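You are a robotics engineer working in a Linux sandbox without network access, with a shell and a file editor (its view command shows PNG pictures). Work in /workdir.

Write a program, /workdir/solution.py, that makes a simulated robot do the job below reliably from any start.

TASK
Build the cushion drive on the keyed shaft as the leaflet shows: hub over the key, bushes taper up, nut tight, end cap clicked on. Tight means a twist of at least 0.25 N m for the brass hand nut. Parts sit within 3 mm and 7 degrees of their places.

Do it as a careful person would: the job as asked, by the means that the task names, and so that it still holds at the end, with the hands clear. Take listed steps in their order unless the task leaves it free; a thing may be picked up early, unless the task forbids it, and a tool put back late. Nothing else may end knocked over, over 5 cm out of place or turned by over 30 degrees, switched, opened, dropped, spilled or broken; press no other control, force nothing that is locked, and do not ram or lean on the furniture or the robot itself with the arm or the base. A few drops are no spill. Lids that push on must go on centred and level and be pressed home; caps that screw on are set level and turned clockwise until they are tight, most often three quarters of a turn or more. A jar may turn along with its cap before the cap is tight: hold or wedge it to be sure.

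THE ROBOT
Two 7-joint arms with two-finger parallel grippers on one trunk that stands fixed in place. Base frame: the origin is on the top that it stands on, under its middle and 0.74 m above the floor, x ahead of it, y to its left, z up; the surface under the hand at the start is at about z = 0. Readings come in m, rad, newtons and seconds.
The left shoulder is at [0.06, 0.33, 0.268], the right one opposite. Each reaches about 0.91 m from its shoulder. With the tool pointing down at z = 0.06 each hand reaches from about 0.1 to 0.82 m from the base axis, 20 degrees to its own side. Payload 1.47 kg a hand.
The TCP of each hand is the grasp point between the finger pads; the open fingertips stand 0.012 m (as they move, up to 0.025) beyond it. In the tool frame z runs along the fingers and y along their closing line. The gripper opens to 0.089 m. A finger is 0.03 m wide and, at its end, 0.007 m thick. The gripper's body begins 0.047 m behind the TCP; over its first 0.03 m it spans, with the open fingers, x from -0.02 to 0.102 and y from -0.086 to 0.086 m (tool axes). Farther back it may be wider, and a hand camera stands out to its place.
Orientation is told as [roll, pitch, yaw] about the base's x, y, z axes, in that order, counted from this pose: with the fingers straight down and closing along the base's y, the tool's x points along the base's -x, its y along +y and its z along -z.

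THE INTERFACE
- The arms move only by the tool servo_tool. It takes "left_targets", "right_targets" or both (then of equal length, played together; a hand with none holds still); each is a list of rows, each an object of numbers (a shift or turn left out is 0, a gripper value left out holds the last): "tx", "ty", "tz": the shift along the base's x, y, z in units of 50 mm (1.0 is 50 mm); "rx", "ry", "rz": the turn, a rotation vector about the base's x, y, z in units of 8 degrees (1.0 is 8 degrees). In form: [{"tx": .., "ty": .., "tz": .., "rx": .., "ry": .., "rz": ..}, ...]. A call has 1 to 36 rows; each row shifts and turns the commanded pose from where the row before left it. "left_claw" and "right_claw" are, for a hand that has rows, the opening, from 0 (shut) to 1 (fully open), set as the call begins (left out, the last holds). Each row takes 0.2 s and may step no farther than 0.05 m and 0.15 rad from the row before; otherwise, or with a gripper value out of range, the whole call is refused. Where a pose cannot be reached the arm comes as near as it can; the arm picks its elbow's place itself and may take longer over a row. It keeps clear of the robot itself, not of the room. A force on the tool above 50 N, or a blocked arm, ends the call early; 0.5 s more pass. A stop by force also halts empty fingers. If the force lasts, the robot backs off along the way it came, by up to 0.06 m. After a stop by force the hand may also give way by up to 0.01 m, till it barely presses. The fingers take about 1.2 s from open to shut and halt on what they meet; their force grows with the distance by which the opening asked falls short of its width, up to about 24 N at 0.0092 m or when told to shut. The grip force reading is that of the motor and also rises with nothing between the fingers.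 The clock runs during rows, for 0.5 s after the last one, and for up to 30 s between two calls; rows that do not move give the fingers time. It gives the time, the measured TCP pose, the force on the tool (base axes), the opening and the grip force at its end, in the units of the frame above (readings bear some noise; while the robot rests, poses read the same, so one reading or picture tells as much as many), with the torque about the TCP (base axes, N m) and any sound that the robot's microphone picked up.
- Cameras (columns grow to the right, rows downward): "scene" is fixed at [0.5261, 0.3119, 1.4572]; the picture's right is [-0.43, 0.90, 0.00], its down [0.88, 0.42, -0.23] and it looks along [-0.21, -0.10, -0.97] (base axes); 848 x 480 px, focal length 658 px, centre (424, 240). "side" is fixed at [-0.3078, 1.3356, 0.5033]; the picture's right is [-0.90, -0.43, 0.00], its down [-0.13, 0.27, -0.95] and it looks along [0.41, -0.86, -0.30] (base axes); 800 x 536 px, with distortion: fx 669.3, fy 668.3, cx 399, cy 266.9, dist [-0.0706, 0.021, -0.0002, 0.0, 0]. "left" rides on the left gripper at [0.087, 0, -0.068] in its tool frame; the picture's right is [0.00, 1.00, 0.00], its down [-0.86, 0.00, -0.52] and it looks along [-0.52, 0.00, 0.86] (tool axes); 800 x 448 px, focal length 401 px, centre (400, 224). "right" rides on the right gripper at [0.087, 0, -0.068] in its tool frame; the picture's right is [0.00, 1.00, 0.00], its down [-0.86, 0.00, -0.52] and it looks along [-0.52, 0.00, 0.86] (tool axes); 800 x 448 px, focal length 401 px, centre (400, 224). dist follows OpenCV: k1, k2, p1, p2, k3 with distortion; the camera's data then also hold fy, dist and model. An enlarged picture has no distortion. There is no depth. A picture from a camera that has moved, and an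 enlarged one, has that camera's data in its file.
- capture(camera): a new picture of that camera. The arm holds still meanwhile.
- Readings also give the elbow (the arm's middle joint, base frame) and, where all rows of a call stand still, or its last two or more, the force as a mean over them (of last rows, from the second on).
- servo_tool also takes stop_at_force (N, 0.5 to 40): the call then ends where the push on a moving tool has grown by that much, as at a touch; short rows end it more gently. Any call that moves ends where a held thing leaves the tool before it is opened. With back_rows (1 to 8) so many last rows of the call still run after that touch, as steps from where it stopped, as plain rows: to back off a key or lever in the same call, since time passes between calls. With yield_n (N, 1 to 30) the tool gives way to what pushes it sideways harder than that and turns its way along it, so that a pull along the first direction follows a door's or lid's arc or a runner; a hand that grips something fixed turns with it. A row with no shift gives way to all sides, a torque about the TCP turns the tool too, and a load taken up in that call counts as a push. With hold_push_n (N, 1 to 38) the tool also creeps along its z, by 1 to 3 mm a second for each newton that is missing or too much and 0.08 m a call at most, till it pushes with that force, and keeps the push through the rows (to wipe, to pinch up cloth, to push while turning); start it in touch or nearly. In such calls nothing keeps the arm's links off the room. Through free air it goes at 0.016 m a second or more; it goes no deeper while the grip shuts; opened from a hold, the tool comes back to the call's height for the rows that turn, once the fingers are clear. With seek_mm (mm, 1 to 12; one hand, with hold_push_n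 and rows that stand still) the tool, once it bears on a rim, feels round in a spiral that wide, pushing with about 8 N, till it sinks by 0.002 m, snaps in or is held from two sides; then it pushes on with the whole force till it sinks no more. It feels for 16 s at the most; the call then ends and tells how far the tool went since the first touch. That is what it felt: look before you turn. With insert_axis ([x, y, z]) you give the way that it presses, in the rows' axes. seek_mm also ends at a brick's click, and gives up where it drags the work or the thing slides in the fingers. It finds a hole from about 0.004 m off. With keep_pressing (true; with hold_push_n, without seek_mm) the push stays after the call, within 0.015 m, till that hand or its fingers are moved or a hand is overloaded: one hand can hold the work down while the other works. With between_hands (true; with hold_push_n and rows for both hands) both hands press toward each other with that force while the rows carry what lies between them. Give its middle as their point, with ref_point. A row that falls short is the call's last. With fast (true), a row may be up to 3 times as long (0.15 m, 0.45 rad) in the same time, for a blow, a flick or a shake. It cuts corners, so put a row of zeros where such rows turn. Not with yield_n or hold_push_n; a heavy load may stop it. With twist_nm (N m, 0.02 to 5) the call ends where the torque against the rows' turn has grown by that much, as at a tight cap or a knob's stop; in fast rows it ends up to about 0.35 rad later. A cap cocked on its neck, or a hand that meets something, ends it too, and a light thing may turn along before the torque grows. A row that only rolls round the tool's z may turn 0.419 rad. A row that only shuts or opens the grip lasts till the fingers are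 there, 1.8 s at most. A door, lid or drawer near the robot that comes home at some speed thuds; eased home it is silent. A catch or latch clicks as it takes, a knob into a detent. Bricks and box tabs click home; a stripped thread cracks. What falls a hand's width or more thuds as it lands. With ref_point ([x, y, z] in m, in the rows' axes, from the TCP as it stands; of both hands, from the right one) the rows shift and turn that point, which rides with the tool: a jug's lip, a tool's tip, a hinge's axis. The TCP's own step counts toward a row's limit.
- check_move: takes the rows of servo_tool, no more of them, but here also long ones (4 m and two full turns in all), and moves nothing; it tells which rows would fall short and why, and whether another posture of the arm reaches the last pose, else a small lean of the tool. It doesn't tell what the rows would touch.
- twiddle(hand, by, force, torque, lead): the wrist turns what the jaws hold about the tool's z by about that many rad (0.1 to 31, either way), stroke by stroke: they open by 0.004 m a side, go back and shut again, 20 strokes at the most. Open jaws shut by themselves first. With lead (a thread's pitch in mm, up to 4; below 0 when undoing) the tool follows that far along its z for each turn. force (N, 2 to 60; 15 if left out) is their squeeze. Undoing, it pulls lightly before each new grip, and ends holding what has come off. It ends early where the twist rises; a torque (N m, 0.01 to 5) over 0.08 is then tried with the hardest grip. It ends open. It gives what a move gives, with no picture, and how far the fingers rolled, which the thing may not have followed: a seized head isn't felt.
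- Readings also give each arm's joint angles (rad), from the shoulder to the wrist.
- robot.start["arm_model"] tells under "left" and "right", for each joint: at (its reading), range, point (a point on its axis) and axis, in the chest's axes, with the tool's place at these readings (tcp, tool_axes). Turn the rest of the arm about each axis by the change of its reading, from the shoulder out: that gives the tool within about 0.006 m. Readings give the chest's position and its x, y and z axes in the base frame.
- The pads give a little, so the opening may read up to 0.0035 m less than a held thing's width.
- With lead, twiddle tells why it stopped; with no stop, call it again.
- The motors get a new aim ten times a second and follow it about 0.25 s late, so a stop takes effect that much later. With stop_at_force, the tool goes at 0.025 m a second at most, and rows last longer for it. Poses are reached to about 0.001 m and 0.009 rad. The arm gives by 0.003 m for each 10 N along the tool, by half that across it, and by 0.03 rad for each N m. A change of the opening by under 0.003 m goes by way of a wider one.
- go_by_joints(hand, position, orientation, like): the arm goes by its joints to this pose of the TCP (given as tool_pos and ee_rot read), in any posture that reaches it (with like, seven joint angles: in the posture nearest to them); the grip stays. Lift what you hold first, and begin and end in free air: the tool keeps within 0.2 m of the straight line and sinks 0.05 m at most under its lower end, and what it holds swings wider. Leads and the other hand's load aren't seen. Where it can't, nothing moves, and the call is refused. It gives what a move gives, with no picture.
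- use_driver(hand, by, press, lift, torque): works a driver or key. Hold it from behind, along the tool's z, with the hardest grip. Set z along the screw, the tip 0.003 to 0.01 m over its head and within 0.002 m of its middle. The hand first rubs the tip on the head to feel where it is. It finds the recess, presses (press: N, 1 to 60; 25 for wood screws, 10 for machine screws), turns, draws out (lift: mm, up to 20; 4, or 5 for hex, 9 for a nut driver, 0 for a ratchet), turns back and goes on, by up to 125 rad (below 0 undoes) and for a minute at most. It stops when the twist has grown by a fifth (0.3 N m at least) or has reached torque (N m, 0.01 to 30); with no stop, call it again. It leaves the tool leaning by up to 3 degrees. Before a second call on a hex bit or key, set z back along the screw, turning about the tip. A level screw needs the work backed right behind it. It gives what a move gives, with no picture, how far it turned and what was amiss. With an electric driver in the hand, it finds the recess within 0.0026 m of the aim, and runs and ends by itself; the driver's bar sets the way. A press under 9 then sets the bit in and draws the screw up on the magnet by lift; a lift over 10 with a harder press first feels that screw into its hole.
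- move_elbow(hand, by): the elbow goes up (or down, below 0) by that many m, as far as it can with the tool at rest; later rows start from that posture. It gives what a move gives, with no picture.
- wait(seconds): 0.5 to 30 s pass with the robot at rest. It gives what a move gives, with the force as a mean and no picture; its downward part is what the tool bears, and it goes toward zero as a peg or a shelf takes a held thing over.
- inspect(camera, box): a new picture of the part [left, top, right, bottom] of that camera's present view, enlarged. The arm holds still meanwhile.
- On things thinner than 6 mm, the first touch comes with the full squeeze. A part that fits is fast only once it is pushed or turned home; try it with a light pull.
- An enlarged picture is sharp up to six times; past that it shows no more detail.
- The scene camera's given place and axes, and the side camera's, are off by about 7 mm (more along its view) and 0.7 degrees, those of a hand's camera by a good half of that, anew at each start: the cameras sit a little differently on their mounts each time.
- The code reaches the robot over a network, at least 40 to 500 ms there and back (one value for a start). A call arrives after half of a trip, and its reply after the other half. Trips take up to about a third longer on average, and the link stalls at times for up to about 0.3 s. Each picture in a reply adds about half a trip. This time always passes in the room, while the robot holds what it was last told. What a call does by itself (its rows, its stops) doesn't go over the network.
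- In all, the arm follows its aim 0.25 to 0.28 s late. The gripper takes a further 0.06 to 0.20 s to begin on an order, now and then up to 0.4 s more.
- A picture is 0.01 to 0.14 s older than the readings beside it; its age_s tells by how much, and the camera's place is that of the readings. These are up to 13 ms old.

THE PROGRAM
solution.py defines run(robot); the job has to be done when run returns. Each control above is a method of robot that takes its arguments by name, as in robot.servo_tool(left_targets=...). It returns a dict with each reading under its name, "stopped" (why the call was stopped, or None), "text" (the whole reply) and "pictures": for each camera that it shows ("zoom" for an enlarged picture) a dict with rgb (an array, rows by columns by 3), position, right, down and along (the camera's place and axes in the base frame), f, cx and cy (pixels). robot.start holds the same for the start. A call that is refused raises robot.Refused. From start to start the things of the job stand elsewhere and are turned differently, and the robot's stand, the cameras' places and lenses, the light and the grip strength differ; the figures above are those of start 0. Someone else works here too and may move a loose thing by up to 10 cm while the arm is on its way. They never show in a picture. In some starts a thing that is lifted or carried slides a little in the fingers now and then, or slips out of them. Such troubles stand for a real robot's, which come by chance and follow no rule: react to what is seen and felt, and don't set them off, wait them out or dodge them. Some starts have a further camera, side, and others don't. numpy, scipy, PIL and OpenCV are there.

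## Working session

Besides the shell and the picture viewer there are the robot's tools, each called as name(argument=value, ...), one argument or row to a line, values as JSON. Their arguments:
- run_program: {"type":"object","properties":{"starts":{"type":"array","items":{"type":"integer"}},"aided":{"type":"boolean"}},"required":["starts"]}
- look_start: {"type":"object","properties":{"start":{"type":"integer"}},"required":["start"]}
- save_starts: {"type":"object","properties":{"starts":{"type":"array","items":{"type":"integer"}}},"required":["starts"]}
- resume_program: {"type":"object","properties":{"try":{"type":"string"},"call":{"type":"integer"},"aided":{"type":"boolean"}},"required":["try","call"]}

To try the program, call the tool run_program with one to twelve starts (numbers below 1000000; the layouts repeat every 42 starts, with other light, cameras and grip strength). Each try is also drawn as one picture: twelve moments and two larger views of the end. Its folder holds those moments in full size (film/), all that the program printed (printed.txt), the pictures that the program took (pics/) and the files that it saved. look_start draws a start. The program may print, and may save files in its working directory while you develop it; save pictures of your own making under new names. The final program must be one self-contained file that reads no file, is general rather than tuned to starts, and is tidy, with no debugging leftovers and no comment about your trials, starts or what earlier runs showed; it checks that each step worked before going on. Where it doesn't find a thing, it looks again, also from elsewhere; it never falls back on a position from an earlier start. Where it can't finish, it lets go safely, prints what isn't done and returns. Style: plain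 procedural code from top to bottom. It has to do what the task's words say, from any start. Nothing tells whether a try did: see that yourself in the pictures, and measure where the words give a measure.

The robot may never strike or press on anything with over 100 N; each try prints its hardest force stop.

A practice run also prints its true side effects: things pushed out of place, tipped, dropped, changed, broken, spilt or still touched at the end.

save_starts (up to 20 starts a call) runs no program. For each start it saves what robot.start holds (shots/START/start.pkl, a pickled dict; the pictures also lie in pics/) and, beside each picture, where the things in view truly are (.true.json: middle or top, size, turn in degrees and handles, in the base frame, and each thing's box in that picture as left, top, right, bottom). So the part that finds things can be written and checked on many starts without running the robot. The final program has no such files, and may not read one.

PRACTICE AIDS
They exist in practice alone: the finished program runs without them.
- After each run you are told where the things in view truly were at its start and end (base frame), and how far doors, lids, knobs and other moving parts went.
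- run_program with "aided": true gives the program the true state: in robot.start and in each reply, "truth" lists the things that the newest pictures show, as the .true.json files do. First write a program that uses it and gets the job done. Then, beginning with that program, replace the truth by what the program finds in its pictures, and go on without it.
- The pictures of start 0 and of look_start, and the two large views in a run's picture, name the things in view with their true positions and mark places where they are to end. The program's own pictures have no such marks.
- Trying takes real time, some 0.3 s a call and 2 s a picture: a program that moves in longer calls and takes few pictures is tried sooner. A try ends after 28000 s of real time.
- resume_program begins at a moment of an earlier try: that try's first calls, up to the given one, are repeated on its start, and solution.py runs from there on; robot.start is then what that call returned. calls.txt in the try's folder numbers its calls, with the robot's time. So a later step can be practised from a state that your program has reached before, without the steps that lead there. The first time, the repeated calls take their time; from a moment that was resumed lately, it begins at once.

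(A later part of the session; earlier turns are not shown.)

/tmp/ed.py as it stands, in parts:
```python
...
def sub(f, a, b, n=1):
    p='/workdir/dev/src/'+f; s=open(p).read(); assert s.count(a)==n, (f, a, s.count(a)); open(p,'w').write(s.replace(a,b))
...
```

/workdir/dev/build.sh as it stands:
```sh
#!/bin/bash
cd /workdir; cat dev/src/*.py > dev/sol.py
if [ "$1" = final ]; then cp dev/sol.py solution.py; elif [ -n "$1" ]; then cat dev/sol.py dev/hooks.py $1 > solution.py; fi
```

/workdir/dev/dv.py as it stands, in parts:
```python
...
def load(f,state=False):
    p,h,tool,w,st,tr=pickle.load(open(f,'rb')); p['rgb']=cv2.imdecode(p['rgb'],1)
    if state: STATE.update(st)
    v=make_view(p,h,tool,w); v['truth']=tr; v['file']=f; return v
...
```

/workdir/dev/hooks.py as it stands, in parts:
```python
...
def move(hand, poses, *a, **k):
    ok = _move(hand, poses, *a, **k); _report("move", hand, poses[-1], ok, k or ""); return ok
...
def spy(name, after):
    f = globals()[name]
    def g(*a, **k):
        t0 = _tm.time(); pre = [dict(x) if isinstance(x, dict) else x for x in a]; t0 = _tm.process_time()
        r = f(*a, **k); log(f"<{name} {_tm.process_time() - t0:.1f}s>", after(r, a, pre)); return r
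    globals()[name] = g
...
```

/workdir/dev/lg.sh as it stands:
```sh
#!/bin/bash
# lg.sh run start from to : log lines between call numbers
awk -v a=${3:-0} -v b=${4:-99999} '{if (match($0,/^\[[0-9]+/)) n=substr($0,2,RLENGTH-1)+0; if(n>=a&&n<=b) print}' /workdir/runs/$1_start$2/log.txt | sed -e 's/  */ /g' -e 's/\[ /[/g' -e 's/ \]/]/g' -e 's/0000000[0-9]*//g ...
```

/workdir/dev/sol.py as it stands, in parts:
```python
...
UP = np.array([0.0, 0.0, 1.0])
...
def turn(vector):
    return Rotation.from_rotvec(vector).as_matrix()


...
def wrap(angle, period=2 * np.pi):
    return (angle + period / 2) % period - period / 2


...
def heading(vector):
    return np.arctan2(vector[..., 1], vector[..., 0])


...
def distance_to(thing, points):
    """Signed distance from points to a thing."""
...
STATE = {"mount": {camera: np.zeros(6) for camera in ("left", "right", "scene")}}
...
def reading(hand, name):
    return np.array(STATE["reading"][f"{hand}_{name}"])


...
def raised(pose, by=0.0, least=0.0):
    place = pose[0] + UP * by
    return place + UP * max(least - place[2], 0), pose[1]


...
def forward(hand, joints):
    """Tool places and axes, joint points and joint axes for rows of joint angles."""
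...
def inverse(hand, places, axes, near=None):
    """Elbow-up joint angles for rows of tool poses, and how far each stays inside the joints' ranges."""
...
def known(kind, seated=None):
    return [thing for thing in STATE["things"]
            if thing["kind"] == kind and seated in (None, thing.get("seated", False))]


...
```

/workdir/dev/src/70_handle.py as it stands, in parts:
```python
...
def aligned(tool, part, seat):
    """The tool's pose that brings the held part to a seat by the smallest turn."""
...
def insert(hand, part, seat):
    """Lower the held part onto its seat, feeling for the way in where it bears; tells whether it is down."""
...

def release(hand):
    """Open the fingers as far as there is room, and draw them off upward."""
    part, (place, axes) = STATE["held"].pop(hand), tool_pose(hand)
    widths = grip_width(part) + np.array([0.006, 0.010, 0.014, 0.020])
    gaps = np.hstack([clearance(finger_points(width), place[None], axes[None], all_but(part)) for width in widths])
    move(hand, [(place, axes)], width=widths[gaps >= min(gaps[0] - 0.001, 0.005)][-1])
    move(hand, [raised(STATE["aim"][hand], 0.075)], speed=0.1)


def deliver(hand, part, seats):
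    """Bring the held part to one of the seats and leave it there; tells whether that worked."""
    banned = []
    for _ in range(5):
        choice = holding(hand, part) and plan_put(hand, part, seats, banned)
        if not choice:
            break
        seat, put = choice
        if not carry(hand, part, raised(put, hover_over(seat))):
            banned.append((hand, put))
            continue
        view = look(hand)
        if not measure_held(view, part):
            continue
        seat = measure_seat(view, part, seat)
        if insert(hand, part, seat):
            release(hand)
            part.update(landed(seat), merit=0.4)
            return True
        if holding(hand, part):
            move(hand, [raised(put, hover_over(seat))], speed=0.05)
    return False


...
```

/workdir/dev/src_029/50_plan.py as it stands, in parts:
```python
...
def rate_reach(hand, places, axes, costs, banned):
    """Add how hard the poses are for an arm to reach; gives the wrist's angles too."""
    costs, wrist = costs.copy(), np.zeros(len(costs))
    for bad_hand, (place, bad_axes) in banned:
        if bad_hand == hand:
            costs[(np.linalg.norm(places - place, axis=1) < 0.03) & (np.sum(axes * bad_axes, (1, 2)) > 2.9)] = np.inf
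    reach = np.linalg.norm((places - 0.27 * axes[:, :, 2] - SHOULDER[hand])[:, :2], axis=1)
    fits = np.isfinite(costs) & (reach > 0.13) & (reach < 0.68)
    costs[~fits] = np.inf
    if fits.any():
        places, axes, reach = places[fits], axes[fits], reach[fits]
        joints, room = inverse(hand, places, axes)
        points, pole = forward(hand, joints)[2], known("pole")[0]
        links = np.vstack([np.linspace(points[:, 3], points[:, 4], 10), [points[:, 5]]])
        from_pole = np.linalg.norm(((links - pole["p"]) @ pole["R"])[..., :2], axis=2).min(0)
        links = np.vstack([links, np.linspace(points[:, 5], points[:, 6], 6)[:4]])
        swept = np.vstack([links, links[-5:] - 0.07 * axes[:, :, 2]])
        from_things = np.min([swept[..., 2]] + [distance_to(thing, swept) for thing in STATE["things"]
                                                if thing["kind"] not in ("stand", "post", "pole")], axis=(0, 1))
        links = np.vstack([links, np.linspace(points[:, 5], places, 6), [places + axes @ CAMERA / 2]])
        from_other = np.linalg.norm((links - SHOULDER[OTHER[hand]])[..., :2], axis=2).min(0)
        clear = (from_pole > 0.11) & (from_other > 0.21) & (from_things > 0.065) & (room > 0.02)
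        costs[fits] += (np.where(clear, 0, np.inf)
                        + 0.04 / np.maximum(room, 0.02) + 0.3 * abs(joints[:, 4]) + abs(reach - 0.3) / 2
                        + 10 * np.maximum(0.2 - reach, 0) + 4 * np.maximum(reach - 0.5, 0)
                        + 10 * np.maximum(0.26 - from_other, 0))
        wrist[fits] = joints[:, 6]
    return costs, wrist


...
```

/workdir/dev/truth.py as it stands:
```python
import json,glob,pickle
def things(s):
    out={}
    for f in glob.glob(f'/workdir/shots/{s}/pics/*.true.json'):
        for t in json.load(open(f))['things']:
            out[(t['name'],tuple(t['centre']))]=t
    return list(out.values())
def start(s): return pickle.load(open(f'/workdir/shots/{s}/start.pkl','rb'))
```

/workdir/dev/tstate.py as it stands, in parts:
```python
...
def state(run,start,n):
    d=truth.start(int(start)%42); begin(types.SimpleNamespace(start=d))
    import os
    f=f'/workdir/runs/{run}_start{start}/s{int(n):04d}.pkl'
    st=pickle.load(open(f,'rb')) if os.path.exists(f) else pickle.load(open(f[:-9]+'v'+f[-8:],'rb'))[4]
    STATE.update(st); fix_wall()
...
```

```bash
cd /workdir/dev; cat tstate.py; cat hooks.py; grep -n "leant" ../runs/030_start126/log.txt | cut -c1-900; W=330 ./lg.sh 030 126 283 300
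```

```text
from dv import *
import truth,types
def state(run,start,n):
    d=truth.start(int(start)%42); begin(types.SimpleNamespace(start=d))
    import os
    f=f'/workdir/runs/{run}_start{start}/s{int(n):04d}.pkl'
    st=pickle.load(open(f,'rb')) if os.path.exists(f) else pickle.load(open(f[:-9]+'v'+f[-8:],'rb'))[4]
    STATE.update(st); fix_wall()
def fix_wall():
    if known('shaft') and not known('wall'): note_wall(known('shaft')[0])
def plan_map(things,path='t.png',extra=()):
    im=np.full((700,1200,3),255,np.uint8)
    P=lambda p:(int(600-p[1]*800),int(650-p[0]*800))
    for t in list(things)+list(extra):
        pts=(EDGES[t['kind']][:,:3]@t['R'].T+t['p'])
        for p in pts: cv2.circle(im,P(p),1,(0,0,255) if any(t is e for e in extra) else (0,0,0))
    cv2.imwrite(path,im)


# ---- dev hooks
import pickle as _pk, time as _tm
np.set_printoptions(precision=4, suppress=True, linewidth=170)
_call, _look, _move, _gbj = call, look, move, go_by_joints
DEV = {"n": 0, "log": None, "t0": _tm.time()}
def log(*a):
    if DEV["log"] is None: DEV["log"] = open("log.txt", "w")
    print(f"[{DEV['n']} {STATE['reading']['clock']:.0f}]", *a, file=DEV["log"], flush=True)
def snapshot():
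    return {k: STATE[k] for k in STATE if k not in ("robot", "holds", "views", "reading")}
def call(name, **a):
    DEV["n"] += 1
    try: r = _call(name, **a)
    except STATE["robot"].Refused as e:
        DEV["n"] -= 1; log("REFUSED", name, e); raise
    DEV["reply"] = r
    if r.get("truth"): DEV["truth"] = r["truth"]
    if name == "check_move":
        if "every" not in r["text"]: log(r["text"])
        return r
    if name not in ("servo_tool", "go_by_joints", "capture", "inspect", "wait"): log(name, a, r["text"].split("clock")[0][-600:], r.get("stopped"))
    odd = [(k, v) for k, v in r.items() if k not in STATE["robot"].start and k not in ("pictures", "text", "truth", "stopped") and "joints allow" not in k and "mean" not in k and "age" not in k and k not in ("taken", "stops so far") and "hardest" not in k]
    if odd or r.get("stopped"): log("   ", name, "stopped:", (r.get("stopped") or "").split("; the commanded")[0], [o for o in odd if not o[0].startswith("stopped")])
    return r
def look(hand):
    v = _look(hand)
    p = dict(DEV["reply"]["pictures"][hand]); p["rgb"] = cv2.imencode(".png", p["rgb"])[1]
    _pk.dump((p, hand, v["tool"], v["width"], snapshot(), DEV["reply"].get("truth")), open(f"v{DEV['n']:04d}.pkl", "wb"))
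    log("look", hand)
    return v
def _report(what, hand, goal, ok, extra=""):
    p, R = tool_pose(hand)
    log(what, hand, goal[0].round(3), "ok" if ok else "SHORT", "err", ((p - goal[0]) * 1000).round(1), (turn_between(goal[1], R) * 1000).round(), "F", reading(hand, "force"), "w", reading(hand, "width"), extra, ("Mz %.2f" % reading(hand, "moment")[2]) if STATE["step"] == "nut" else "")
def move(hand, poses, *a, **k):
    ok = _move(hand, poses, *a, **k); _report("move", hand, poses[-1], ok, k or ""); return ok
def go_by_joints(hand, way):
    ok = _gbj(hand, way); _report("gbj", hand, way[-1], ok); return ok
def show(t):
    return t and f"{t['kind']} {(t['p']*1000).round(1)} tilt {np.degrees(np.arccos(np.clip(t['R'][2,2],-1,1))):.1f} hd {np.degrees(heading(t['R'][:,2])):.0f} yaw {np.degrees(heading(t['R'][:,0])):.1f} m {t.get('merit',0):.2f}"
def true_near(part):
    NAME = {'small steel hub':'hub','drive pin':'pin','red rubber bush':'bush','bronze bearing sleeve':'sleeve','blue pulley':'pulley','thick steel washer':'washer'}
    c = [x for x in DEV.get("truth", []) if NAME.get(x["name"], x["name"].split()[-1]) == part["kind"]]
    x = min(c, key=lambda x: np.linalg.norm(x["centre"] - middle(part)), default=None)
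    return x and f"| true off {((x['centre'] - middle(part)) * 1000).round(1)} tilt {x['tilt']} yaw {x['yaw']}"
def spy(name, after):
    f = globals()[name]
    def g(*a, **k):
        t0 = _tm.time(); pre = [dict(x) if isinstance(x, dict) else x for x in a]; t0 = _tm.process_time()
        r = f(*a, **k); log(f"<{name} {_tm.process_time() - t0:.1f}s>", after(r, a, pre)); return r
    globals()[name] = g
def _held(r, a, pre):
    R = a[0]["tool"][1]
    return f"{r} shift(tool) {((middle(a[1]) - middle(pre[1])) @ R * 1000).round(2)} turn {np.degrees(turn_between(pre[1]['R'], a[1]['R']) @ R).round(1)} {show(a[1])} {true_near(a[1])}"
_lean = lambda pose: round(np.degrees(np.arccos(-pose[1][2,2].clip(-1,1))))
spy("choose_plan", lambda r, a, pre: r and f"{a[0]['kind']} {r['hand']} cost {r['cost']:.2f} open {r['opening']:.3f} lean {_lean(r['pick'])} pick {r['pick'][0]} to {'drive' if r['seats'][0].get('seated') else show(r['seats'][0])}")
spy("plan_put", lambda r, a, pre: r and f"lean {_lean(r[1])} seat {r[0]['p']}")
spy("find_again", lambda r, a, pre: [show(t) for t in known(a[0], False)])
spy("check_seated", lambda r, a, pre: f"{any(t is a[1] for t in STATE['things']) and a[1]['seated']} {show(a[1])} {true_near(a[1])}")
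spy("inspect_part", lambda r, a, pre: f"{r} {show(a[1])} moved {((a[1]['p'] - pre[1]['p']) * 1000).round(1)} {true_near(a[1])}")
spy("measure_held", _held)
spy("measure_seat", lambda r, a, pre: f"moved {((r['p'] - a[2]['p']) * 1000).round(2)}")
spy("insert", lambda r, a, pre: f"{r} off seat {((a[1]['p'] - a[2]['p']) * 1000).round(1)}")
spy("study_bench", lambda r, a, pre: "\n   ".join([str(STATE["mount"])] + [show(t) for t in STATE["things"][4:]]))
def checkpoint(tag=""):
    log("CHECKPOINT", tag); _pk.dump(snapshot(), open(f"s{DEV['n']:04d}.pkl", "wb"))
def restore(robot, blob, n):
    import base64, zlib
    st = _pk.loads(zlib.decompress(base64.b64decode(blob)))
    r = robot.wait(seconds=0.5)
    model = robot.start.get("arm_model") or st.get("arm_model")
    robot.start.update({k: v for k, v in r.items() if k != "pictures"}, arm_model=model)
    st.pop("arm_model", None)
    begin(robot); STATE.update(st); DEV["n"] = n + 1
spy("sightings_on_things", lambda r, a, pre: [show(t) + str(t.get("seated")) for t in r])
spy("measure_height", lambda r, a, pre: f"{a[1]['kind']} {r * 1000:.1f}")
spy("measure_bushes", lambda r, a, pre: f"yaw {np.degrees(heading(seats_for('pulley')[0]['R'][:, 0])):.1f} m {[round(b['merit'], 2) for b in known('bush')]}")
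spy("tighten_nut", lambda r, a, pre: r)
_transfer = transfer
def transfer(part, *a, **k):
    checkpoint(part["kind"]); return _transfer(part, *a, **k)
_run = run
def run(robot):
    _run(robot); print("snapped", STATE["snapped"], round(STATE["reading"]["clock"]), "s, real", round(_tm.time() - DEV["t0"]))
spy("note_wall", lambda r, a, pre: show(a[0]))
spy("try_twist", lambda r, a, pre: f"{r} M {reading(a[0], 'moment')}")
spy("draw_out", lambda r, a, pre: "NOTE " + show(a[0]))
342:[293 500]     servo_tool stopped: stopped in row 1 (left hand): the arm was blocked (forearm on something outside) [('the left forearm leant on something, up to 55 N', ''), ('hardest press of base, trunk or arm so far', '53 N'), ('stops so far', 1)]
344:[294 501]     servo_tool stopped:  [('the left forearm leant on something, up to 16 N', ''), ('hardest press of base, trunk or arm so far', '53 N'), ('stops so far', 1)]
346:[295 502]     servo_tool stopped:  [('the left forearm leant on something, up to 8 N', ''), ('hardest press of base, trunk or arm so far', '53 N'), ('stops so far', 1)]
[283 487] move left [0.264 0.172 0.149] ok err [1. 0. 0.] [0. 0. 0.] F [-0.4 0.2 0.2] w 0.0319 {'speed': 0.1} 
[285 488] look left
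[285 488] <check_seated 0.3s> True pin [263.5 172. 28.3] tilt 0.0 hd -85 yaw 0.0 m 0.39 None
[285 488] NOTE forced 3.55
[285 488] CHECKPOINT bush
[285 488] NOTE forced 3.55
[286 490] move left [0.265 0.172 0.21] ok err [-0.6 0.1 0.3] [0. -1. 0.] F [0.4 0.2 0.3] w 0.0319 
[287 494] gbj left [0.317 -0.11 0.21] ok err [-0.4 -0.7 -0.4] [4. 4. 5.] F [0.5 -0.2 -0.5] w 0.0319 
[288 495] move left [0.317 -0.11 0.062] ok err [0.5 2.6 0.4] [-6. -4. -5.] F [-0.5 -0.4 0.3] w 0.0359 {'width': 0.036} 
[290 496] look left
[290 496] <inspect_part 0.4s> True bush [352.2 -176.9 -0.] tilt 0.0 hd 139 yaw -0.0 m 0.73 moved [-0.1 0.4 -0.] None
[292 498] move left [0.337 -0.148 0.037] ok err [-0.1 0.8 -0.9] [-6. -4. -5.] F [0.1 -0.4 0.3] w 0.0359 {'speed': 0.1} 
[293 500] servo_tool stopped: stopped in row 1 (left hand): the arm was blocked (forearm on something outside) [('the left forearm leant on something, up to 55 N', ''), ('hardest press of base, trunk or arm so far', '53 N'), ('stops so far', 1)]
[293 500] move left [0.345 -0.164 0.027] SHORT err [0.6 3.9 11.4] [-17. -13. -4.] F [0.3 -0.5 -1.3] w 0.0359 {'saf': 7} 
[294 501] servo_tool stopped: [('the left forearm leant on something, up to 16 N', ''), ('hardest press of base, trunk or arm so far', '53 N'), ('stops so far', 1)]
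[294 501] move left [0.346 -0.16 0.039] ok err [-0.2 0.8 -0.6] [1. 2. 0.] F [0.2 0. 0.] w 0.0359 {'width': 0.036} 
[295 502] servo_tool stopped: [('the left forearm leant on something, up to 8 N', ''), ('hardest press of base, trunk or arm so far', '53 N'), ('stops so far', 1)]
[295 502] move left [0.317 -0.11 0.062] ok err [-1.4 1.5 -2.1] [6. 3. 6.] F [0. -0.5 -0.4] w 0.0359 {'speed': 0.1} 
[296 504] servo_tool stopped: [('hardest press of base, trunk or arm so far', '53 N'), ('stops so far', 1)]
[296 504] move left [0.316 -0.108 0.21] ok err [-1.6 4.7 -1.2] [6. 3. -0.] F [-0.2 0.6 0.1] w 0.0359 
[297 508] go_by_joints stopped: [('hardest press of base, trunk or arm so far', '53 N'), ('stops so far', 1)]
[297 508] gbj left [0.06 0.77 0.42] ok err [0.4 -0.5 0.3] [-3. -3. 2.] F [0.1 -0.2 -0.1] w 0.0359 
[298 510] servo_tool stopped: [('hardest press of base, trunk or arm so far', '53 N'), ('stops so far', 1)]
[298 510] move left [0.06 0.77 0.42] ok err [-0.5 0.4 -0.1] [5. 2. 2.] F [-0.2 0.4 0.2] w 0.089 {'width': 0.089} 
[299 513] go_by_joints stopped: [('hardest press of base, trunk or arm so far', '53 N'), ('stops so far', 1)]
[299 513] gbj right [0.34 -0.161 0.221] ok err [0.1 0.2 -0.3] [-3. -2. 5.] F [0.2 0.2 0.5] w 0.0889 
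[300 514] wait stopped: [('hardest press of base, trunk or arm so far', '53 N'), ('stops so far', 1)]
```

```bash
cd /workdir; grep -l leant runs/*/log.txt; grep -h leant runs/*/log.txt | sed 's/.*\(the [a-z]* [a-z]* leant[^.]*\).*/\1/' | cut -c1-200 | head -40; sed -n 1,215p dev/src/10_shapes.py
```

```text
runs/027_start94/log.txt
runs/028_start102/log.txt
runs/030_start126/log.txt
the left wrist leant on something, up to 91 N', ''), ('stops so far', 1)]
the left wrist leant on something, up to 6 N', ''), ('stops so far', '2, the hardest at 61 N')]
the left forearm leant on something, up to 27 N', ''), ('stops so far', '23, the hardest at 64 N')]
the left forearm leant on something, up to 39 N', ''), ('stops so far', '30, the hardest at 67 N')]
the left wrist leant on something, up to 92 N', ''), ('hardest press of base, trunk or arm so far', '69 N'), ('stops so far', '36, the hardest at 67 N')]
the left wrist leant on something, up to 9 N', ''), ('hardest press of base, trunk or arm so far', '69 N'), ('stops so far', '37, the hardest at 67 N')]
the left wrist leant on something, up to 119 N', ''), ('hardest press of base, trunk or arm so far', '69 N'), ('stops so far', '46, the hardest at 68 N')]
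the left wrist leant on something, up to 7 N', ''), ('hardest press of base, trunk or arm so far', '69 N'), ('stops so far', '47, the hardest at 68 N')]
the left forearm leant on something, up to 45 N', ''), ('hardest press of base, trunk or arm so far', '45 N')]
the left forearm leant on something, up to 77 N', ''), ('hardest press of base, trunk or arm so far', '75 N'), ('stops so far', 1)]
the left forearm leant on something, up to 55 N', ''), ('hardest press of base, trunk or arm so far', '53 N'), ('stops so far', 1)]
the left forearm leant on something, up to 16 N', ''), ('hardest press of base, trunk or arm so far', '53 N'), ('stops so far', 1)]
the left forearm leant on something, up to 8 N', ''), ('hardest press of base, trunk or arm so far', '53 N'), ('stops so far', 1)]
"""Build the cushion drive: hub, pins, bushes, sleeve, pulley, washer, spacer, nut and cap."""
import re

import cv2
import numpy as np
from scipy import ndimage
from scipy.optimize import least_squares
from scipy.spatial.transform import Rotation

MM = 0.001
UP = np.array([0.0, 0.0, 1.0])

# ---------------------------------------------------------------- shapes

# Outlines of the turned parts: (radius, height) in mm, up the outside and down the bore.
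OUTLINE = {
    "shaft": [(0, 16), (20, 16), (20, 26.3), (10, 26.3), (10, 95), (8.5, 96.5), (4.6, 96.5), (4.6, 125.5),
              (3.9, 126), (3.9, 128.4), (0, 128.4)],
    "hub": [(10.3, 0), (52.8, 0), (52.8, 7.8), (17, 8), (17, 45.9), (16.4, 46.5), (11.3, 46.5), (10.3, 45.4)],
    "pin": [(0, 0), (3.7, 0), (4.9, 1.2), (4.9, 7.4), (9, 7.4), (9, 11.2), (6, 11.4), (6, 34.3), (4.8, 35.5),
            (0, 35.5)],
    "bush": [(7, 0.1), (11, 0.1), (11, 17), (9, 21), (6.8, 21), (6.3, 20.5), (6.3, 0.9)],
    "sleeve": [(17.3, 0.3), (26, 0.3), (26, 4), (21, 4), (21, 37.2), (20.4, 37.8), (18.2, 37.8), (17.3, 37)],
    "pulley": [(23.5, 0), (64.6, 0), (65.6, 1.2), (65.6, 3.5), (58.5, 9.7), (65.6, 16), (65.6, 18), (26.9, 18),
               (26.9, 32), (26, 33), (21.3, 32.8), (21.3, 2.2)],
    "washer": [(11.6, 0), (26, 0), (26, 7.4), (25.4, 8), (11.3, 8), (10.3, 7), (10.3, 1.3)],
    "spacer": [(12.5, 0), (14.6, 0), (15.9, 1.4), (15.9, 16.5), (15.4, 17), (11.2, 17), (10.3, 16), (10.3, 2.8)],
    "nut": [(5.9, 0), (13.6, 0), (14, 4.2), (19.8, 4.2), (19.8, 16.4), (5.7, 16.4), (5.1, 15.8), (5.1, 0.8)],
    "cap": [(5.8, 0), (9.5, 0), (9.5, 13.5), (5.6, 16.7), (0, 16.7), (0, 12), (5.1, 12), (5.1, 0.8)],
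    "stand": [(0, 0), (64, 0), (64, 12), (47, 14), (47, 140), (58, 160), (58, 320), (0, 320)],
    "post": [(0, 0), (50, 0), (50, 45), (40, 45), (40, 95), (0, 95)],
    "pole": [(0, 0), (18, 0), (18, 500), (0, 500)],
}
HEIGHT = {kind: max(z for _, z in line) * MM for kind, line in OUTLINE.items()}
RADIUS = {kind: max(r for r, _ in line) * MM for kind, line in OUTLINE.items()}
EITHER_WAY = ("washer", "spacer")
# The six holes of hub and pulley: radius, chamfer and height of their face, in mm.
HOLES = {"hub": (5.2, 0.6, 8), "pulley": (11.7, 0.1, 18)}
HOLE_CIRCLE = 0.042
HOLE_ANGLES = np.radians(np.arange(30, 360, 60))
# In the leaflet's order: the height of each part's foot when it is home, and where it first has to fit.
SEAT = {"hub": 0.0277, "pin": 0.0283, "bush": 0.0395, "sleeve": 0.0357, "pulley": 0.0397, "washer": 0.0742,
        "spacer": 0.0822, "nut": 0.108, "cap": 0.120}
ENTRY = {"hub": 0.0965, "pin": 0.0357, "bush": 0.0638, "sleeve": 0.0742, "pulley": 0.0735, "washer": 0.0965,
         "spacer": 0.0965, "nut": 0.1284, "cap": 0.1284}
# Fixtures are boxes (low corner, high corner) in their own frames; the wall's frame is at the shaft.
BOXES = {
    "shaft": np.array([[-65, -75, 0], [65, 75, 16]]) * MM,
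    "rack": np.array([[-18, -148.5, 0], [18, 148.5, 14.5]]) * MM,
    "leaflet": np.array([[0, -210, 5], [150, 210, 302]]) * MM,
    "stand": np.array([[-100, -35, 0], [0, 35, 55]]) * MM,
    "post": np.array([[-135, -32, 82], [64, 32, 112]]) * MM,
    "wall": np.array([[460, -1500, 0], [800, 1500, 1500]]) * MM,
}
SCREWS = np.array([[x, y, 17] for x in (-53, 53) for y in (-63, 63)]) * MM
CELL, RIM = 0.25, 75
# The gripper's palm, body, control box, camera, camera stalk and wrist, in the tool frame.
BODY = np.array([[[-20, -48, -77], [20, 48, -47]], [[-36, -50, -170], [36, 50, -77]],
                 [[-58, -20, -116], [-30, 20, -80]], [[74, -14, -96], [108, 14, -60]],
                 [[36, -8, -125], [80, 8, -88]], [[-48, -48, -300], [48, 48, -170]]]) * MM


def unit(vector):
    return vector / (np.linalg.norm(vector, axis=-1, keepdims=True) + 1e-12)


def turn(vector):
    return Rotation.from_rotvec(vector).as_matrix()


def turn_between(first, second):
    return Rotation.from_matrix(second @ np.swapaxes(first, -1, -2)).as_rotvec()


def wrap(angle, period=2 * np.pi):
    return (angle + period / 2) % period - period / 2


def level(angle):
    return np.stack([np.cos(angle), np.sin(angle), 0 * np.asarray(angle)], -1)


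def heading(vector):
    return np.arctan2(vector[..., 1], vector[..., 0])


def make_thing(kind, place, axes=np.eye(3)):
    """A thing's frame lies in the middle of its foot, with z along its axis."""
    return {"kind": kind, "p": np.array(place, float), "R": axes}


def middle(thing):
    return thing["p"] + thing["R"][:, 2] * HEIGHT[thing["kind"]] / 2


def flipped(thing):
    """A part end for end."""
    return {**thing, "p": 2 * middle(thing) - thing["p"], "R": thing["R"] * [1, -1, -1]}


def tilt_of(thing):
    return np.arccos(np.clip(thing["R"][2, 2], -1, 1))


def corners(low, high):
    return np.stack(np.meshgrid(*np.column_stack([low, high])), -1).reshape(-1, 3)


def distance_table(kind):
    """Signed distance to a part's outline over (height, radius)."""
    line = np.array(OUTLINE[kind], float)
    line[line[:, 0] == 0, 0] = -2
    size = ((line.max(0) + [RIM, 2 * RIM]) / CELL).astype(int)
    solid = np.zeros(size[::-1], np.uint8)
    cv2.fillPoly(solid, [np.round((line + [0, RIM]) / CELL).astype(np.int32)], 1)
    return (ndimage.distance_transform_edt(1 - solid) - ndimage.distance_transform_edt(solid) + solid) * CELL * MM


DISTANCE = {kind: distance_table(kind) for kind in OUTLINE}


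def box_distance(points, low, high):
    out = np.maximum(low - points, points - high)
    return np.linalg.norm(np.maximum(out, 0), axis=-1) + np.minimum(out.max(-1), 0)


def distance_to(thing, points):
    """Signed distance from points to a thing."""
    kind = thing["kind"]
    local = (points - thing["p"]) @ thing["R"]
    if kind not in OUTLINE:
        return box_distance(local, *BOXES[kind])
    table = DISTANCE[kind]
    radius = np.hypot(local[..., 0], local[..., 1])
    row = np.clip((local[..., 2] / MM + RIM) / CELL + 0.5, 0, table.shape[0] - 1).astype(int)
    column = np.minimum(radius / MM / CELL + 0.5, table.shape[1] - 1).astype(int)
    distance = table[row, column]
    if kind in HOLES:
        angle = wrap(heading(local) - HOLE_ANGLES[0], np.pi / 3)
        off = np.hypot(radius * np.cos(angle) - HOLE_CIRCLE, radius * np.sin(angle))
        distance = np.maximum(distance, (HOLES[kind][0] + HOLES[kind][1] / 2) * MM - off)
    if kind in BOXES:
        distance = np.minimum(distance, box_distance(local, *BOXES[kind]))
    return distance


def ring(radius, height, centre=(0, 0, 0)):
    """Points and tangents of a level circle, sizes in mm."""
    angle = np.linspace(0, 2 * np.pi, int(np.clip(radius * 4, 20, 72)), endpoint=False)
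    return np.hstack([(level(angle) * radius + UP * height) * MM + centre, level(angle + np.pi / 2)])


def stroke(start, end, count):
    """Points and tangents of a straight edge."""
    start, end = np.array(start, float), np.array(end, float)
    points = start + (np.arange(count)[:, None] + 0.5) / count * (end - start)
    return np.hstack([points, np.tile(unit(end - start), (count, 1))])


def frame_edges(ends, count):
    return [stroke(ends[i - 1], ends[i], count) for i in range(len(ends))]


def fixed_edges(kind):
    """The creases of a thing, as points and tangents in its own frame."""
    edges = [ring(r, z) for r, z in OUTLINE.get(kind, []) if r > 0]
    if kind in HOLES:
        radius, chamfer, face = HOLES[kind]
        for centre in level(HOLE_ANGLES) * HOLE_CIRCLE:
            edges += [ring(radius + chamfer, face, centre), ring(radius, face - chamfer, centre)]
    if kind in BOXES:
        (x0, y0, z0), (x1, y1, z1) = BOXES[kind]
        if kind == "leaflet":
            edges += frame_edges([(x0, y0, z0), (x0, y1, z0), (x0, y1, z1), (x0, y0, z1)], 60)
        else:
            edges += frame_edges([(x0, y0, z1), (x1, y0, z1), (x1, y1, z1), (x0, y1, z1)], 30)
    if kind == "shaft":
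        edges += [ring(r, 0, screw) for screw in SCREWS for r in (2.3, 4.3)]
    return np.vstack(edges)


EDGES = {kind: fixed_edges(kind) for kind in {**OUTLINE, **BOXES}}


def outline_edges(thing, eye):
    """Creases and silhouette lines of a thing as seen from a point, in the base frame."""
    seen_from = (eye - thing["p"]) @ thing["R"]
    away, bearing = np.hypot(*seen_from[:2]), heading(seen_from)
    edges = [EDGES[thing["kind"]]]
    line = np.array(OUTLINE.get(thing["kind"], [(0, 0)])) * MM
    for (r0, z0), (r1, z1) in zip(line[:-1], line[1:]):
        if z1 - z0 > 3 * MM:
            cosine = (r0 + (r1 - r0) / (z1 - z0) * (seen_from[2] - z0)) / (away + 1e-9)
            if abs(cosine) < 0.9:
                for side in level(bearing + np.array([-1, 1]) * np.arccos(cosine)):
                    count = int(min((z1 - z0) / (1.2 * MM), 24))
                    edges.append(stroke(side * r0 + UP * z0, side * r1 + UP * z1, count))
    edges = np.vstack(edges)
    return edges[:, :3] @ thing["R"].T + thing["p"], edges[:, 3:] @ thing["R"].T


def tip_reach(width):
    """How far the fingertips stand beyond the TCP at this opening."""
    return -0.030 + np.sqrt(0.055 ** 2 - (width / 2 - 0.009) ** 2)


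def finger_boxes(width):
    """Pads, finger backs and links as boxes in the tool frame."""
    half, tip = width / 2, tip_reach(width)
    boxes = np.array([[[-0.015, half, tip - 0.045], [0.015, half + 0.007, tip]],
                      [[-0.012, half + 0.005, tip - 0.06], [0.012, half + 0.014, tip - 0.012]],
                      [[-0.015, half + 0.004, tip - 0.075], [0.015, half + 0.024, tip - 0.042]],
                      [[-0.008, half + 0.01, tip - 0.095], [0.008, half / 1.25 + 0.051, tip - 0.06]]])
    return np.vstack([boxes, np.sort(boxes * [1, -1, 1], axis=1)])
```

```bash
cd /workdir/dev; grep -n -B6 -A3 "leant" ../runs/028_start102/log.txt | cut -c1-260; ls ../runs/030_start126 | grep -v pkl | head; sed -n 1,12p ../runs/030_start126/calls.txt | cut -c1-200; cat tall.py; cat fake.py
```

```text
331-[283 454] NOTE forced 3.33
332-[284 456] move left [0.264 0.07  0.21 ] ok err [-1.5 -0.   0.2] [-4.  2. -0.] F [ 0.1 -0.1 -0.2] w 0.0315  
333-[285 459] gbj left [ 0.356 -0.101  0.21 ] ok err [-1.2 -0.4 -0.7] [ 2.  1. -1.] F [-1.4 -1.2 -0.3] w 0.0315  
334-[286 460] move left [ 0.356 -0.101  0.062] ok err [ 2.3 -0.6 -1. ] [-1.  1. -3.] F [ 0.  -0.2  0.2] w 0.0355 {'width': 0.036} 
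335-[288 461] look left
336-[288 461] <inspect_part 0.2s> True bush [ 405.1 -157.3   -0. ] tilt 0.0 hd 88 yaw 0.0 m 0.68 moved [-0.6  0.1 -0. ] | true off [0.9 0.3 0.5] tilt 0 yaw 115.0
337:[290 463]     servo_tool stopped:  [('the left forearm leant on something, up to 45 N', ''), ('hardest press of base, trunk or arm so far', '45 N')]
338-[290 463] move left [ 0.384 -0.133  0.037] ok err [ 2.3 -0.6  5.7] [-4. -3. -1.] F [-0.7  0.8  0.1] w 0.0355 {'speed': 0.1} 
339:[291 464]     servo_tool stopped: stopped in row 1 (left hand): the arm was blocked (forearm on something outside) [('the left forearm leant on something, up to 77 N', ''), ('hardest press of base, trunk or arm so far', '75 N'), ('stops so far', 1)]
340-[291 464] move left [ 0.395 -0.146  0.027] SHORT err [-10.4  14.3  29.3] [-13. -10.  -1.] F [-0.1  0.7  0.2] w 0.0359 {'stop_at_force': 7} 
341-[292 465]     servo_tool stopped:  [('hardest press of base, trunk or arm so far', '75 N'), ('stops so far', 1)]
342-[292 465] move left [ 0.385 -0.132  0.057] ok err [0.1 0.  0.1] [ 1. -1. -0.] F [0.1 0.  0.6] w 0.0359 {'width': 0.036} 
calls.txt
film
film.png
log.txt
pics
printed.txt
solution.py
1 1.1 s wait
2 1.2 s capture
3 3.2 s wait
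4 3.3 s capture
5 5.3 s wait
6 5.4 s capture
7 10.0 s go_by_joints
8 14.0 s go_by_joints
9 15.1 s wait
10 15.2 s capture
11 17.0 s go_by_joints
12 18.1 s wait
from fake import *
C=checkpoints(('013','014','015','016','017','018','019','020','021','027','028'))
for lay in map(int,sys.argv[1:]):
    if lay not in C: print(lay,'none'); continue
    run,s,L=C[lay]; load_state(run,s,L[0][0]); out=[]
    for kind in SEAT:
        for _ in range(COUNT[kind]):
            if not known(kind,False): continue
            part=sol.next_part(kind); p0=show(part); LOG.clear(); r=go(part)
            if 'FAIL' in r or LOG['gap'][0]<.0005 or LOG.get('noway') or LOG['n']>1 or LOG.get('arm',1)<.06: print('   ',lay,p0[:45],r,flush=True)
            if not part.get('seated'): part.update(seats_for(kind)[0])
    print(lay,run,s,'done',flush=True)
"""kinematic stand-in: runs transfer() offline"""
from tstate import *
import sol
LOG={}
def set_reading(hand,pose,j,width=None):
    before=tool_pose(hand); r=dict(STATE['reading'])
    r[hand+'_tool_pos']=pose[0]; r[hand+'_ee_rot']=Rotation.from_matrix(pose[1]@AT_ZERO).as_euler('xyz'); r[hand+'_joint angles']=j
    if width is not None: r[hand+'_width']=width
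    STATE['reading']=r; STATE['aim'][hand]=pose
    if hand in STATE['held']: p=STATE['held'][hand]; p.update(carried(p,before,pose))
def fmove(hand,poses,speed=.2,width=None,**o):
    if width is not None:
        set_reading(hand,tool_pose(hand),reading(hand,'joint angles'),width if width>0 else grip_width(LOG['part']))
    for goal in poses:
        p,R=tool_pose(hand); spin=turn_between(R,goal[1]); n=int(max(np.linalg.norm(goal[0]-p)/.02,np.linalg.norm(spin)/.14))+1
        for f in np.arange(1,n+1)/n:
            pose=(p+(goal[0]-p)*f,turn(spin*f)@R)
            j,room=inverse(hand,pose[0][None],pose[1][None],reading(hand,'joint angles'))
            if room[0]<0: LOG['ik']=LOG.get('ik',0)+1
            set_reading(hand,pose,j[0])
            part=STATE['held'].get(hand); pts=hand_points(reading(hand,'width'))
            others=[t for t in STATE['things'] if t is not LOG['part']]
            if part and speed==.15:
                pts=np.vstack([pts,(EDGES[part['kind']][::3,:3]@part['R'].T+part['p']-pose[0])@pose[1]])
                LOG['len']=LOG.get('len',0)+np.linalg.norm(goal[0]-p)/n
                if np.linalg.norm((middle(part)-known('shaft')[0]['p'])[:2])<.038: LOG['over']=LOG.get('over',0)+np.linalg.norm((goal[0]-p)[:2])/n
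            g=clearance(pts,pose[0][None],pose[1][None],others)[0]
            if g<LOG.get('gap',(1,))[0]:
                w=pts@pose[1].T+pose[0]; LOG['gap']=(round(g,4),min(others,key=lambda t:distance_to(t,w).min())['kind'],speed)
            LOG.setdefault('path',[]).append(pose[0])
            P=forward(hand,j)[2][0]; L=np.vstack([np.linspace(P[3],P[4],10),np.linspace(P[5],P[6],6)[:4]])
            a=min([L[:,2].min()]+[distance_to(t,L).min() for t in others if t['kind'] not in('stand','post','pole')])
            LOG['arm']=min(LOG.get('arm',1),float(a))
    return True
def fgbj(hand,pose):
    if isinstance(pose,list): pose=pose[-1]
    set_reading(hand,pose,inverse(hand,pose[0][None],pose[1][None])[0][0]); return True
def finsert(hand,part,seat):
    fmove(hand,[aligned(tool_pose(hand),part,seat)],.01); return True
_tr=sol.transfer
def ftransfer(part,aside=False):
    old=LOG.get('part'); LOG['part']=part; LOG['n']=LOG.get('n',0)+1; r=_tr(part,aside); LOG['part']=old; return r
_fw=sol.find_way
def ffw(*a,**k):
    t=time.process_time(); r=_fw(*a,**k); LOG['tway']=max(LOG.get('tway',0),round(time.process_time()-t,1))
    if r is None and k['detours']: LOG['noway']=LOG.get('noway',0)+1
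    return r
def flose(part): LOG['lost']=True
for k,v in dict(move=fmove,go_by_joints=fgbj,within_reach=lambda *a:True,inspect_part=lambda *a:True,look=lambda *a:None,measure_held=lambda *a:True,
    measure_seat=lambda v,h,s:s,insert=finsert,check_seated=lambda *a:None,transfer=ftransfer,find_way=ffw,lose=flose).items(): setattr(sol,k,v)
def load_state(run,s,n):
    state(run,s,n); STATE['holds']=HOLDS
    STATE['reading']=dict(STATE['reading'])
    for hand in SHOULDER:
        b=OUTWARD[hand]*np.pi/2; fgbj(hand,(SHOULDER[hand]+level(b)*.44+UP*.42,tool_axes(b))); STATE['parked'][hand]=True
    LOG.clear()
HOLDS={}
def go(part,tries=4):
    t=time.process_time()
    for _ in range(tries):
        n=LOG.get('moves',0); before=[t['p'].copy() for t in STATE['things']]
        sol.transfer(part)
        if part.get('seated') or all(np.allclose(a,t['p']) for a,t in zip(before,STATE['things'])): break
    return f"{'ok ' if part.get('seated') else 'FAIL'} t {time.process_time()-t:.0f} "+' '.join(f'{k} {round(v,3) if isinstance(v,float) else v}' for k,v in LOG.items() if k not in('part','path')).replace('np.float64','')
def checkpoints(runs=('017','018','019','020','021')):
    out={}
    for r in runs:
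        for d in glob.glob(f'/workdir/runs/{r}_start*'):
            s=d.split('start')[1]; L=[(int(l[1:].split()[0]),l.split()[-1]) for l in open(d+'/log.txt') if 'CHECKPOINT' in l] if glob.glob(d+'/log.txt') else []
            if len(L)>len(out.get(int(s)%42,(0,0,[]))[2]): out[int(s)%42]=(r,s,L)
    return out
if __name__=='__main__':
    for run,s,n in (('021','44',85),('021','63',79)):
        load_state(run,s,n); print(s,go(known('hub')[0]))
    print({k:(v[0],v[1],len(v[2])) for k,v in checkpoints().items()})
```

```bash
cd /workdir/dev; cat > tfore.py <<'E'
from tstate import *
for run,s,n,tcp in (('030','126',290,[0.345+.0006,-0.164+.0039,0.027+.0114]),('028','102',288,[0.384+.0023,-0.133-.0006,0.037+.0057])):
    state(run,s,n)
    v=pickle.load(open(f'/workdir/runs/{run}_start{s}/v{n:04d}.pkl','rb'))
    p,R=v[2]; tcp=np.array(tcp)
    print(run,s,'lean',np.degrees(np.arccos(-R[2,2])),'axes z',R[:,2], 'shaft',known('shaft')[0]['p'])
    j0,room=inverse('left',raised((p,R),least=.21)[0][None],R[None])
    for name,near in (('own',None),('cont',j0[0])):
        j,room=inverse('left',tcp[None],R[None],near)
        P=forward('left',j)[2][0]
        print(name,'joints',j[0].round(2),'room',room); print(P.round(3))
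        for a,b in ((1,3),(3,4),(4,5),(5,6)):
            L=np.linspace(P[a],P[b],30)
            d={t['kind']:distance_to(t,L).min() for t in sorted(STATE['things'],key=lambda t:-distance_to(t,L).min()) if t['kind'] not in('stand','post','pole')}
            k=min(d,key=d.get); print('  link',a,b,k,round(d[k],3), 'at',np.argmin(distance_to(known('shaft')[0],L))/29)
m=STATE['robot'].start['arm_model']['left']
print({k:np.round(v,3) for k,v in m.items() if k in('at','range','point','axis','tcp')})
E
python3 tfore.py; ls ../runs/030_start126/pics | head -5; ls ../runs/030_start126/pics | wc -l
```

```text
030 126 lean 60.38981673092586 axes z [ 0.3995 -0.7722 -0.4941] shaft [0.2999 0.15   0.    ]
own joints [ 1.04  0.79 -0.04  2.37 -0.1  -1.07  0.03] room [0.5835]
[[ 0.06   0.33   0.268]
 [ 0.06   0.33   0.268]
 [ 0.164  0.151  0.475]
 [ 0.185  0.12   0.438]
 [ 0.232  0.065  0.094]
 [ 0.232  0.065  0.094]
 [ 0.286 -0.044  0.112]]
  link 1 3 bush 0.08 at 0.0
  link 3 4 pin 0.073 at 1.0
  link 4 5 pin 0.073 at 0.0
  link 5 6 pin 0.073 at 0.0
cont joints [ 1.11  0.79 -0.12  2.37 -0.11 -1.08  0.1 ] room [0.5789]
[[ 0.06   0.33   0.268]
 [ 0.06   0.33   0.268]
 [ 0.152  0.143  0.474]
 [ 0.174  0.113  0.437]
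 [ 0.236  0.067  0.095]
 [ 0.236  0.067  0.095]
 [ 0.286 -0.044  0.112]]
  link 1 3 bush 0.079 at 0.0
  link 3 4 pin 0.07 at 1.0
  link 4 5 pin 0.07 at 0.0
  link 5 6 pin 0.07 at 0.0
028 102 lean 59.9313853706841 axes z [ 0.5734 -0.6482 -0.501 ] shaft [0.2994 0.05   0.    ]
own joints [ 0.98  0.77  0.07  2.38  0.21 -1.06 -0.06] room [0.6024]
[[ 0.06   0.33   0.268]
 [ 0.06   0.33   0.268]
 [ 0.174  0.161  0.479]
 [ 0.191  0.128  0.443]
 [ 0.216  0.052  0.101]
 [ 0.216  0.052  0.101]
 [ 0.3   -0.036  0.118]]
  link 1 3 bush 0.088 at 0.0
  link 3 4 pin 0.058 at 1.0
  link 4 5 pin 0.058 at 0.0
  link 5 6 pin 0.045 at 0.4827586206896552
cont joints [ 0.87  0.78  0.19  2.37  0.24 -1.07 -0.15] room [0.5878]
[[ 0.06   0.33   0.268]
 [ 0.06   0.33   0.268]
 [ 0.193  0.173  0.477]
 [ 0.208  0.138  0.44 ]
 [ 0.211  0.047  0.101]
 [ 0.211  0.047  0.101]
 [ 0.3   -0.037  0.118]]
  link 1 3 bush 0.08 at 0.0
  link 3 4 pin 0.062 at 1.0
  link 4 5 pin 0.062 at 0.0
  link 5 6 pin 0.047 at 0.5172413793103449
{'at': array([ 0.869, -0.311, -0.211,  1.94 , -0.065,  1.506, -2.47 ]), 'range': array([[-3.054,  3.054],
       [-2.025,  2.059],
       [-3.054,  3.054],
       [-0.052,  3.159],
       [-3.054,  3.054],
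       [-1.658,  3.107],
       [-3.054,  3.054]]), 'point': array([[0.06 , 0.33 , 0.   ],
       [0.06 , 0.33 , 0.   ],
       [0.002, 0.398, 0.279],
       [0.042, 0.368, 0.295],
       [0.317, 0.156, 0.35 ],
       [0.317, 0.156, 0.35 ],
       [0.376, 0.109, 0.253]]), 'axis': array([[ 0.   ,  0.   , -1.   ],
       [ 0.764,  0.646,  0.   ],
       [ 0.198, -0.234, -0.952],
       [ 0.618,  0.784, -0.064],
       [-0.781,  0.621,  0.065],
       [ 0.622,  0.783,  0.   ],
       [-0.   , -0.   ,  1.   ]]), 'tcp': array([0.376, 0.109, 0.103])}
000_left.json
000_left.png
000_right.json
000_right.png
000_scene.json
258
```

```bash
cd /workdir/dev; cp -r src src_030; cat > e9.py <<'E'
from ed import *
sub('src/50_plan.py','''        points, pole = forward(hand, joints)[2], known("pole")[0]
        links = np.vstack([np.linspace(points[:, 3], points[:, 4], 10), [points[:, 5]]])
        from_pole = np.linalg.norm(((links - pole["p"]) @ pole["R"])[..., :2], axis=2).min(0)
        links = np.vstack([links, np.linspace(points[:, 5], points[:, 6], 6)[:4]])
        swept = np.vstack([links, links[-5:] - 0.07 * axes[:, :, 2]])
''','''        (points, spins), pole = forward(hand, joints)[2:], known("pole")[0]
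        links = np.linspace(points[:, 3], points[:, 4], 10)
        from_pole = np.linalg.norm(((links - pole["p"]) @ pole["R"])[..., :2], axis=2).min(0)
        links = np.vstack([links, np.linspace(points[:, 5], points[:, 6], 6)[:4]])
        housing = np.vstack([links[-4:], [points[:, 5] + side * spins[:, 5] for side in (-0.04, 0.04)]])
        swept = np.vstack([links, housing, housing - 0.07 * axes[:, :, 2]])
''')
sub('src/70_handle.py','''def release(hand):
''','''def centre_on_key(hand, pulley, seat):
    """Turn the held pulley, and the hub with it, to the middle of the key's play; gives the seat anew."""
    seat = {**seat, "R": turn(UP * heading(known("shaft")[0]["R"][:, 0]))}
    move(hand, [aligned(STATE["aim"][hand], pulley, {**seat, "p": pulley["p"]})])
    return seat


def release(hand):
''')
sub('src/70_handle.py','''        if insert(hand, part, seat):
            release(hand)
''','''        if insert(hand, part, seat):
            if part["kind"] == "pulley" and seat.get("seated"):
                seat = centre_on_key(hand, part, seat)
            release(hand)
''')
E
cat ed.py | head -20; python3 e9.py; ./build.sh; cat >> hooks.py <<'E'
spy("centre_on_key", lambda r, a, pre: f"yaw {np.degrees(wrap(heading(pre[1]['R'][:, 0]) - heading(r['R'][:, 0]), np.pi / 3)):.1f} -> {np.degrees(wrap(heading(a[1]['R'][:, 0]) - heading(r['R'][:, 0]), np.pi / 3)):.1f} M {reading(a[0], 'moment')}")
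E
cat > tfore2.py <<'E'
from tstate import *
for run,s,n,tcp in (('030','126',290,[0.345,-0.164,0.027]),('028','102',288,[0.395,-0.146,0.027])):
    state(run,s,n)
    v=pickle.load(open(f'/workdir/runs/{run}_start{s}/v{n:04d}.pkl','rb'))
    p,R=v[2]; tcp=np.array(tcp)
    print(rate_reach('left',tcp[None],R[None],np.zeros(1),()))
    j,room=inverse('left',tcp[None]+[0,0,.011],R[None]); P,S=forward('left',j)[2:]
    for side in (-.04,0,.04):
        q=P[0,5]+side*S[0,5]; print(side,q.round(3),sorted((round(float(distance_to(t,q)),3),t['kind']) for t in STATE['things'] if t['kind'] not in ('stand','post','pole'))[:3])
E
python3 tfore2.py
```

```text
import re
def sub(f, a, b, n=1):
    p='/workdir/dev/src/'+f; s=open(p).read(); assert s.count(a)==n, (f, a, s.count(a)); open(p,'w').write(s.replace(a,b))
def func(f, name, new):
    p='/workdir/dev/src/'+f; s=open(p).read()
    m=re.search(r'^def %s\(.*?(?=^\n\n\S|\Z)' % name, s, re.S|re.M); assert m, name
    rest=s[m.end():]
    open(p,'w').write(s[:m.start()]+(new.strip('\n')+'\n' if new else '')+(rest if new else rest.lstrip('\n')))
(array([0.1141]), array([0.0278]))
-0.04 [0.195 0.043 0.093] [(0.076, 'pulley'), (0.078, 'bush'), (0.083, 'pin')]
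0 [0.231 0.061 0.094] [(0.076, 'pin'), (0.079, 'shaft'), (0.081, 'pulley')]
0.04 [0.267 0.079 0.095] [(0.05, 'pin'), (0.055, 'pin'), (0.065, 'hub')]
(array([inf]), array([-0.0475]))
-0.04 [0.196 0.013 0.098] [(0.072, 'pin'), (0.084, 'hub'), (0.085, 'pin')]
0 [0.225 0.04  0.096] [(0.047, 'pin'), (0.054, 'pin'), (0.062, 'hub')]
0.04 [0.255 0.067 0.094] [(0.031, 'pin'), (0.037, 'hub'), (0.038, 'shaft')]Traceback (most recent call last):
  File "/workdir/dev/e9.py", line 2, in <module>
    sub('src/50_plan.py','''        points, pole = forward(hand, joints)[2], known("pole")[0]
    ~~~^^^^^^^^^^^^^^^^^^^^^^^^^^^^^^^^^^^^^^^^^^^^^^^^^^^^^^^^^^^^^^^^^^^^^^^^^^^^^^^^^^^^^^
            links = np.vstack([np.linspace(points[:, 3], points[:, 4], 10), [points[:, 5]]])
            ^^^^^^^^^^^^^^^^^^^^^^^^^^^^^^^^^^^^^^^^^^^^^^^^^^^^^^^^^^^^^^^^^^^^^^^^^^^^^^^^
    ...<8 lines>...
            swept = np.vstack([links, housing, housing - 0.07 * axes[:, :, 2]])
            ^^^^^^^^^^^^^^^^^^^^^^^^^^^^^^^^^^^^^^^^^^^^^^^^^^^^^^^^^^^^^^^^^^^
    ''')
    ^^^^
  File "/workdir/dev/ed.py", line 3, in sub
    p='/workdir/dev/src/'+f; s=open(p).read(); assert s.count(a)==n, (f, a, s.count(a)); open(p,'w').write(s.replace(a,b))
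                               ~~~~^^^
FileNotFoundError: [Errno 2] No such file or directory: '/workdir/dev/src/src/50_plan.py'
```

```bash
cd /workdir/dev; sed -i "s#'src/#'#" e9.py; python3 e9.py && ./build.sh && python3 tfore2.py; tail -3 hooks.py | cut -c1-120; (time python3 tall.py 0 18 10 34 20 2 > tall_a.txt 2>&1 &  time python3 tall.py 19 28 11 12 31 38 > tall_b.txt 2>&1; wait); cat tall_a.txt tall_b.txt | cut -c1-220
```

```text
(array([inf]), array([0.0278]))
-0.04 [0.195 0.043 0.093] [(0.076, 'pulley'), (0.078, 'bush'), (0.083, 'pin')]
0 [0.231 0.061 0.094] [(0.076, 'pin'), (0.079, 'shaft'), (0.081, 'pulley')]
0.04 [0.267 0.079 0.095] [(0.05, 'pin'), (0.055, 'pin'), (0.065, 'hub')]
(array([inf]), array([-0.0475]))
-0.04 [0.196 0.013 0.098] [(0.072, 'pin'), (0.084, 'hub'), (0.085, 'pin')]
0 [0.225 0.04  0.096] [(0.047, 'pin'), (0.054, 'pin'), (0.062, 'hub')]
0.04 [0.255 0.067 0.094] [(0.031, 'pin'), (0.037, 'hub'), (0.038, 'shaft')]
spy("try_twist", lambda r, a, pre: f"{r} M {reading(a[0], 'moment')}")
spy("draw_out", lambda r, a, pre: "NOTE " + show(a[0]))
spy("centre_on_key", lambda r, a, pre: f"yaw {np.degrees(wrap(heading(pre[1]['R'][:, 0]) - heading(r['R'][:, 0]), np.pi 
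0 017 42 done
18 028 102 done
    10 pin [-77.6  53.    0. ] tilt 0.0 hd -37 yaw - ok  t 47 n 2 tway 19.8 noway 11 gap ((-0.153), 'wall', 0.2) arm -0.035 lost True len 0.898
10 028 136 done
    34 nut [ 225.2 -266.1   -0. ] tilt 0.0 hd 65 yaw ok  t 9 n 2 tway 0.6 gap ((0.0063), 'spacer', 0.2) arm 0.075 len 0.597 over 0.053
34 013 34 done
20 017 62 done
2 013 2 done
    19 pin [144.4 363.8  10.3] tilt 97.0 hd 28 yaw - ok  t 12 n 3 tway 0.6 gap ((0.0012), 'hub', 0.01) arm 0.075 len 1.005
19 013 19 done
28 021 70 done
11 017 53 done
12 020 54 done
    31 pin [434.1 -33.3  10.3] tilt 97.0 hd -25 yaw  ok  t 26 n 3 tway 0.7 gap ((0.0023), 'hub', 0.01) arm 0.074 len 0.75
31 020 73 done
38 020 80 done
real	4m54.666s
user	4m51.268s
sys	0m0.100s

real	5m11.469s
user	5m9.652s
sys	0m0.152s
```

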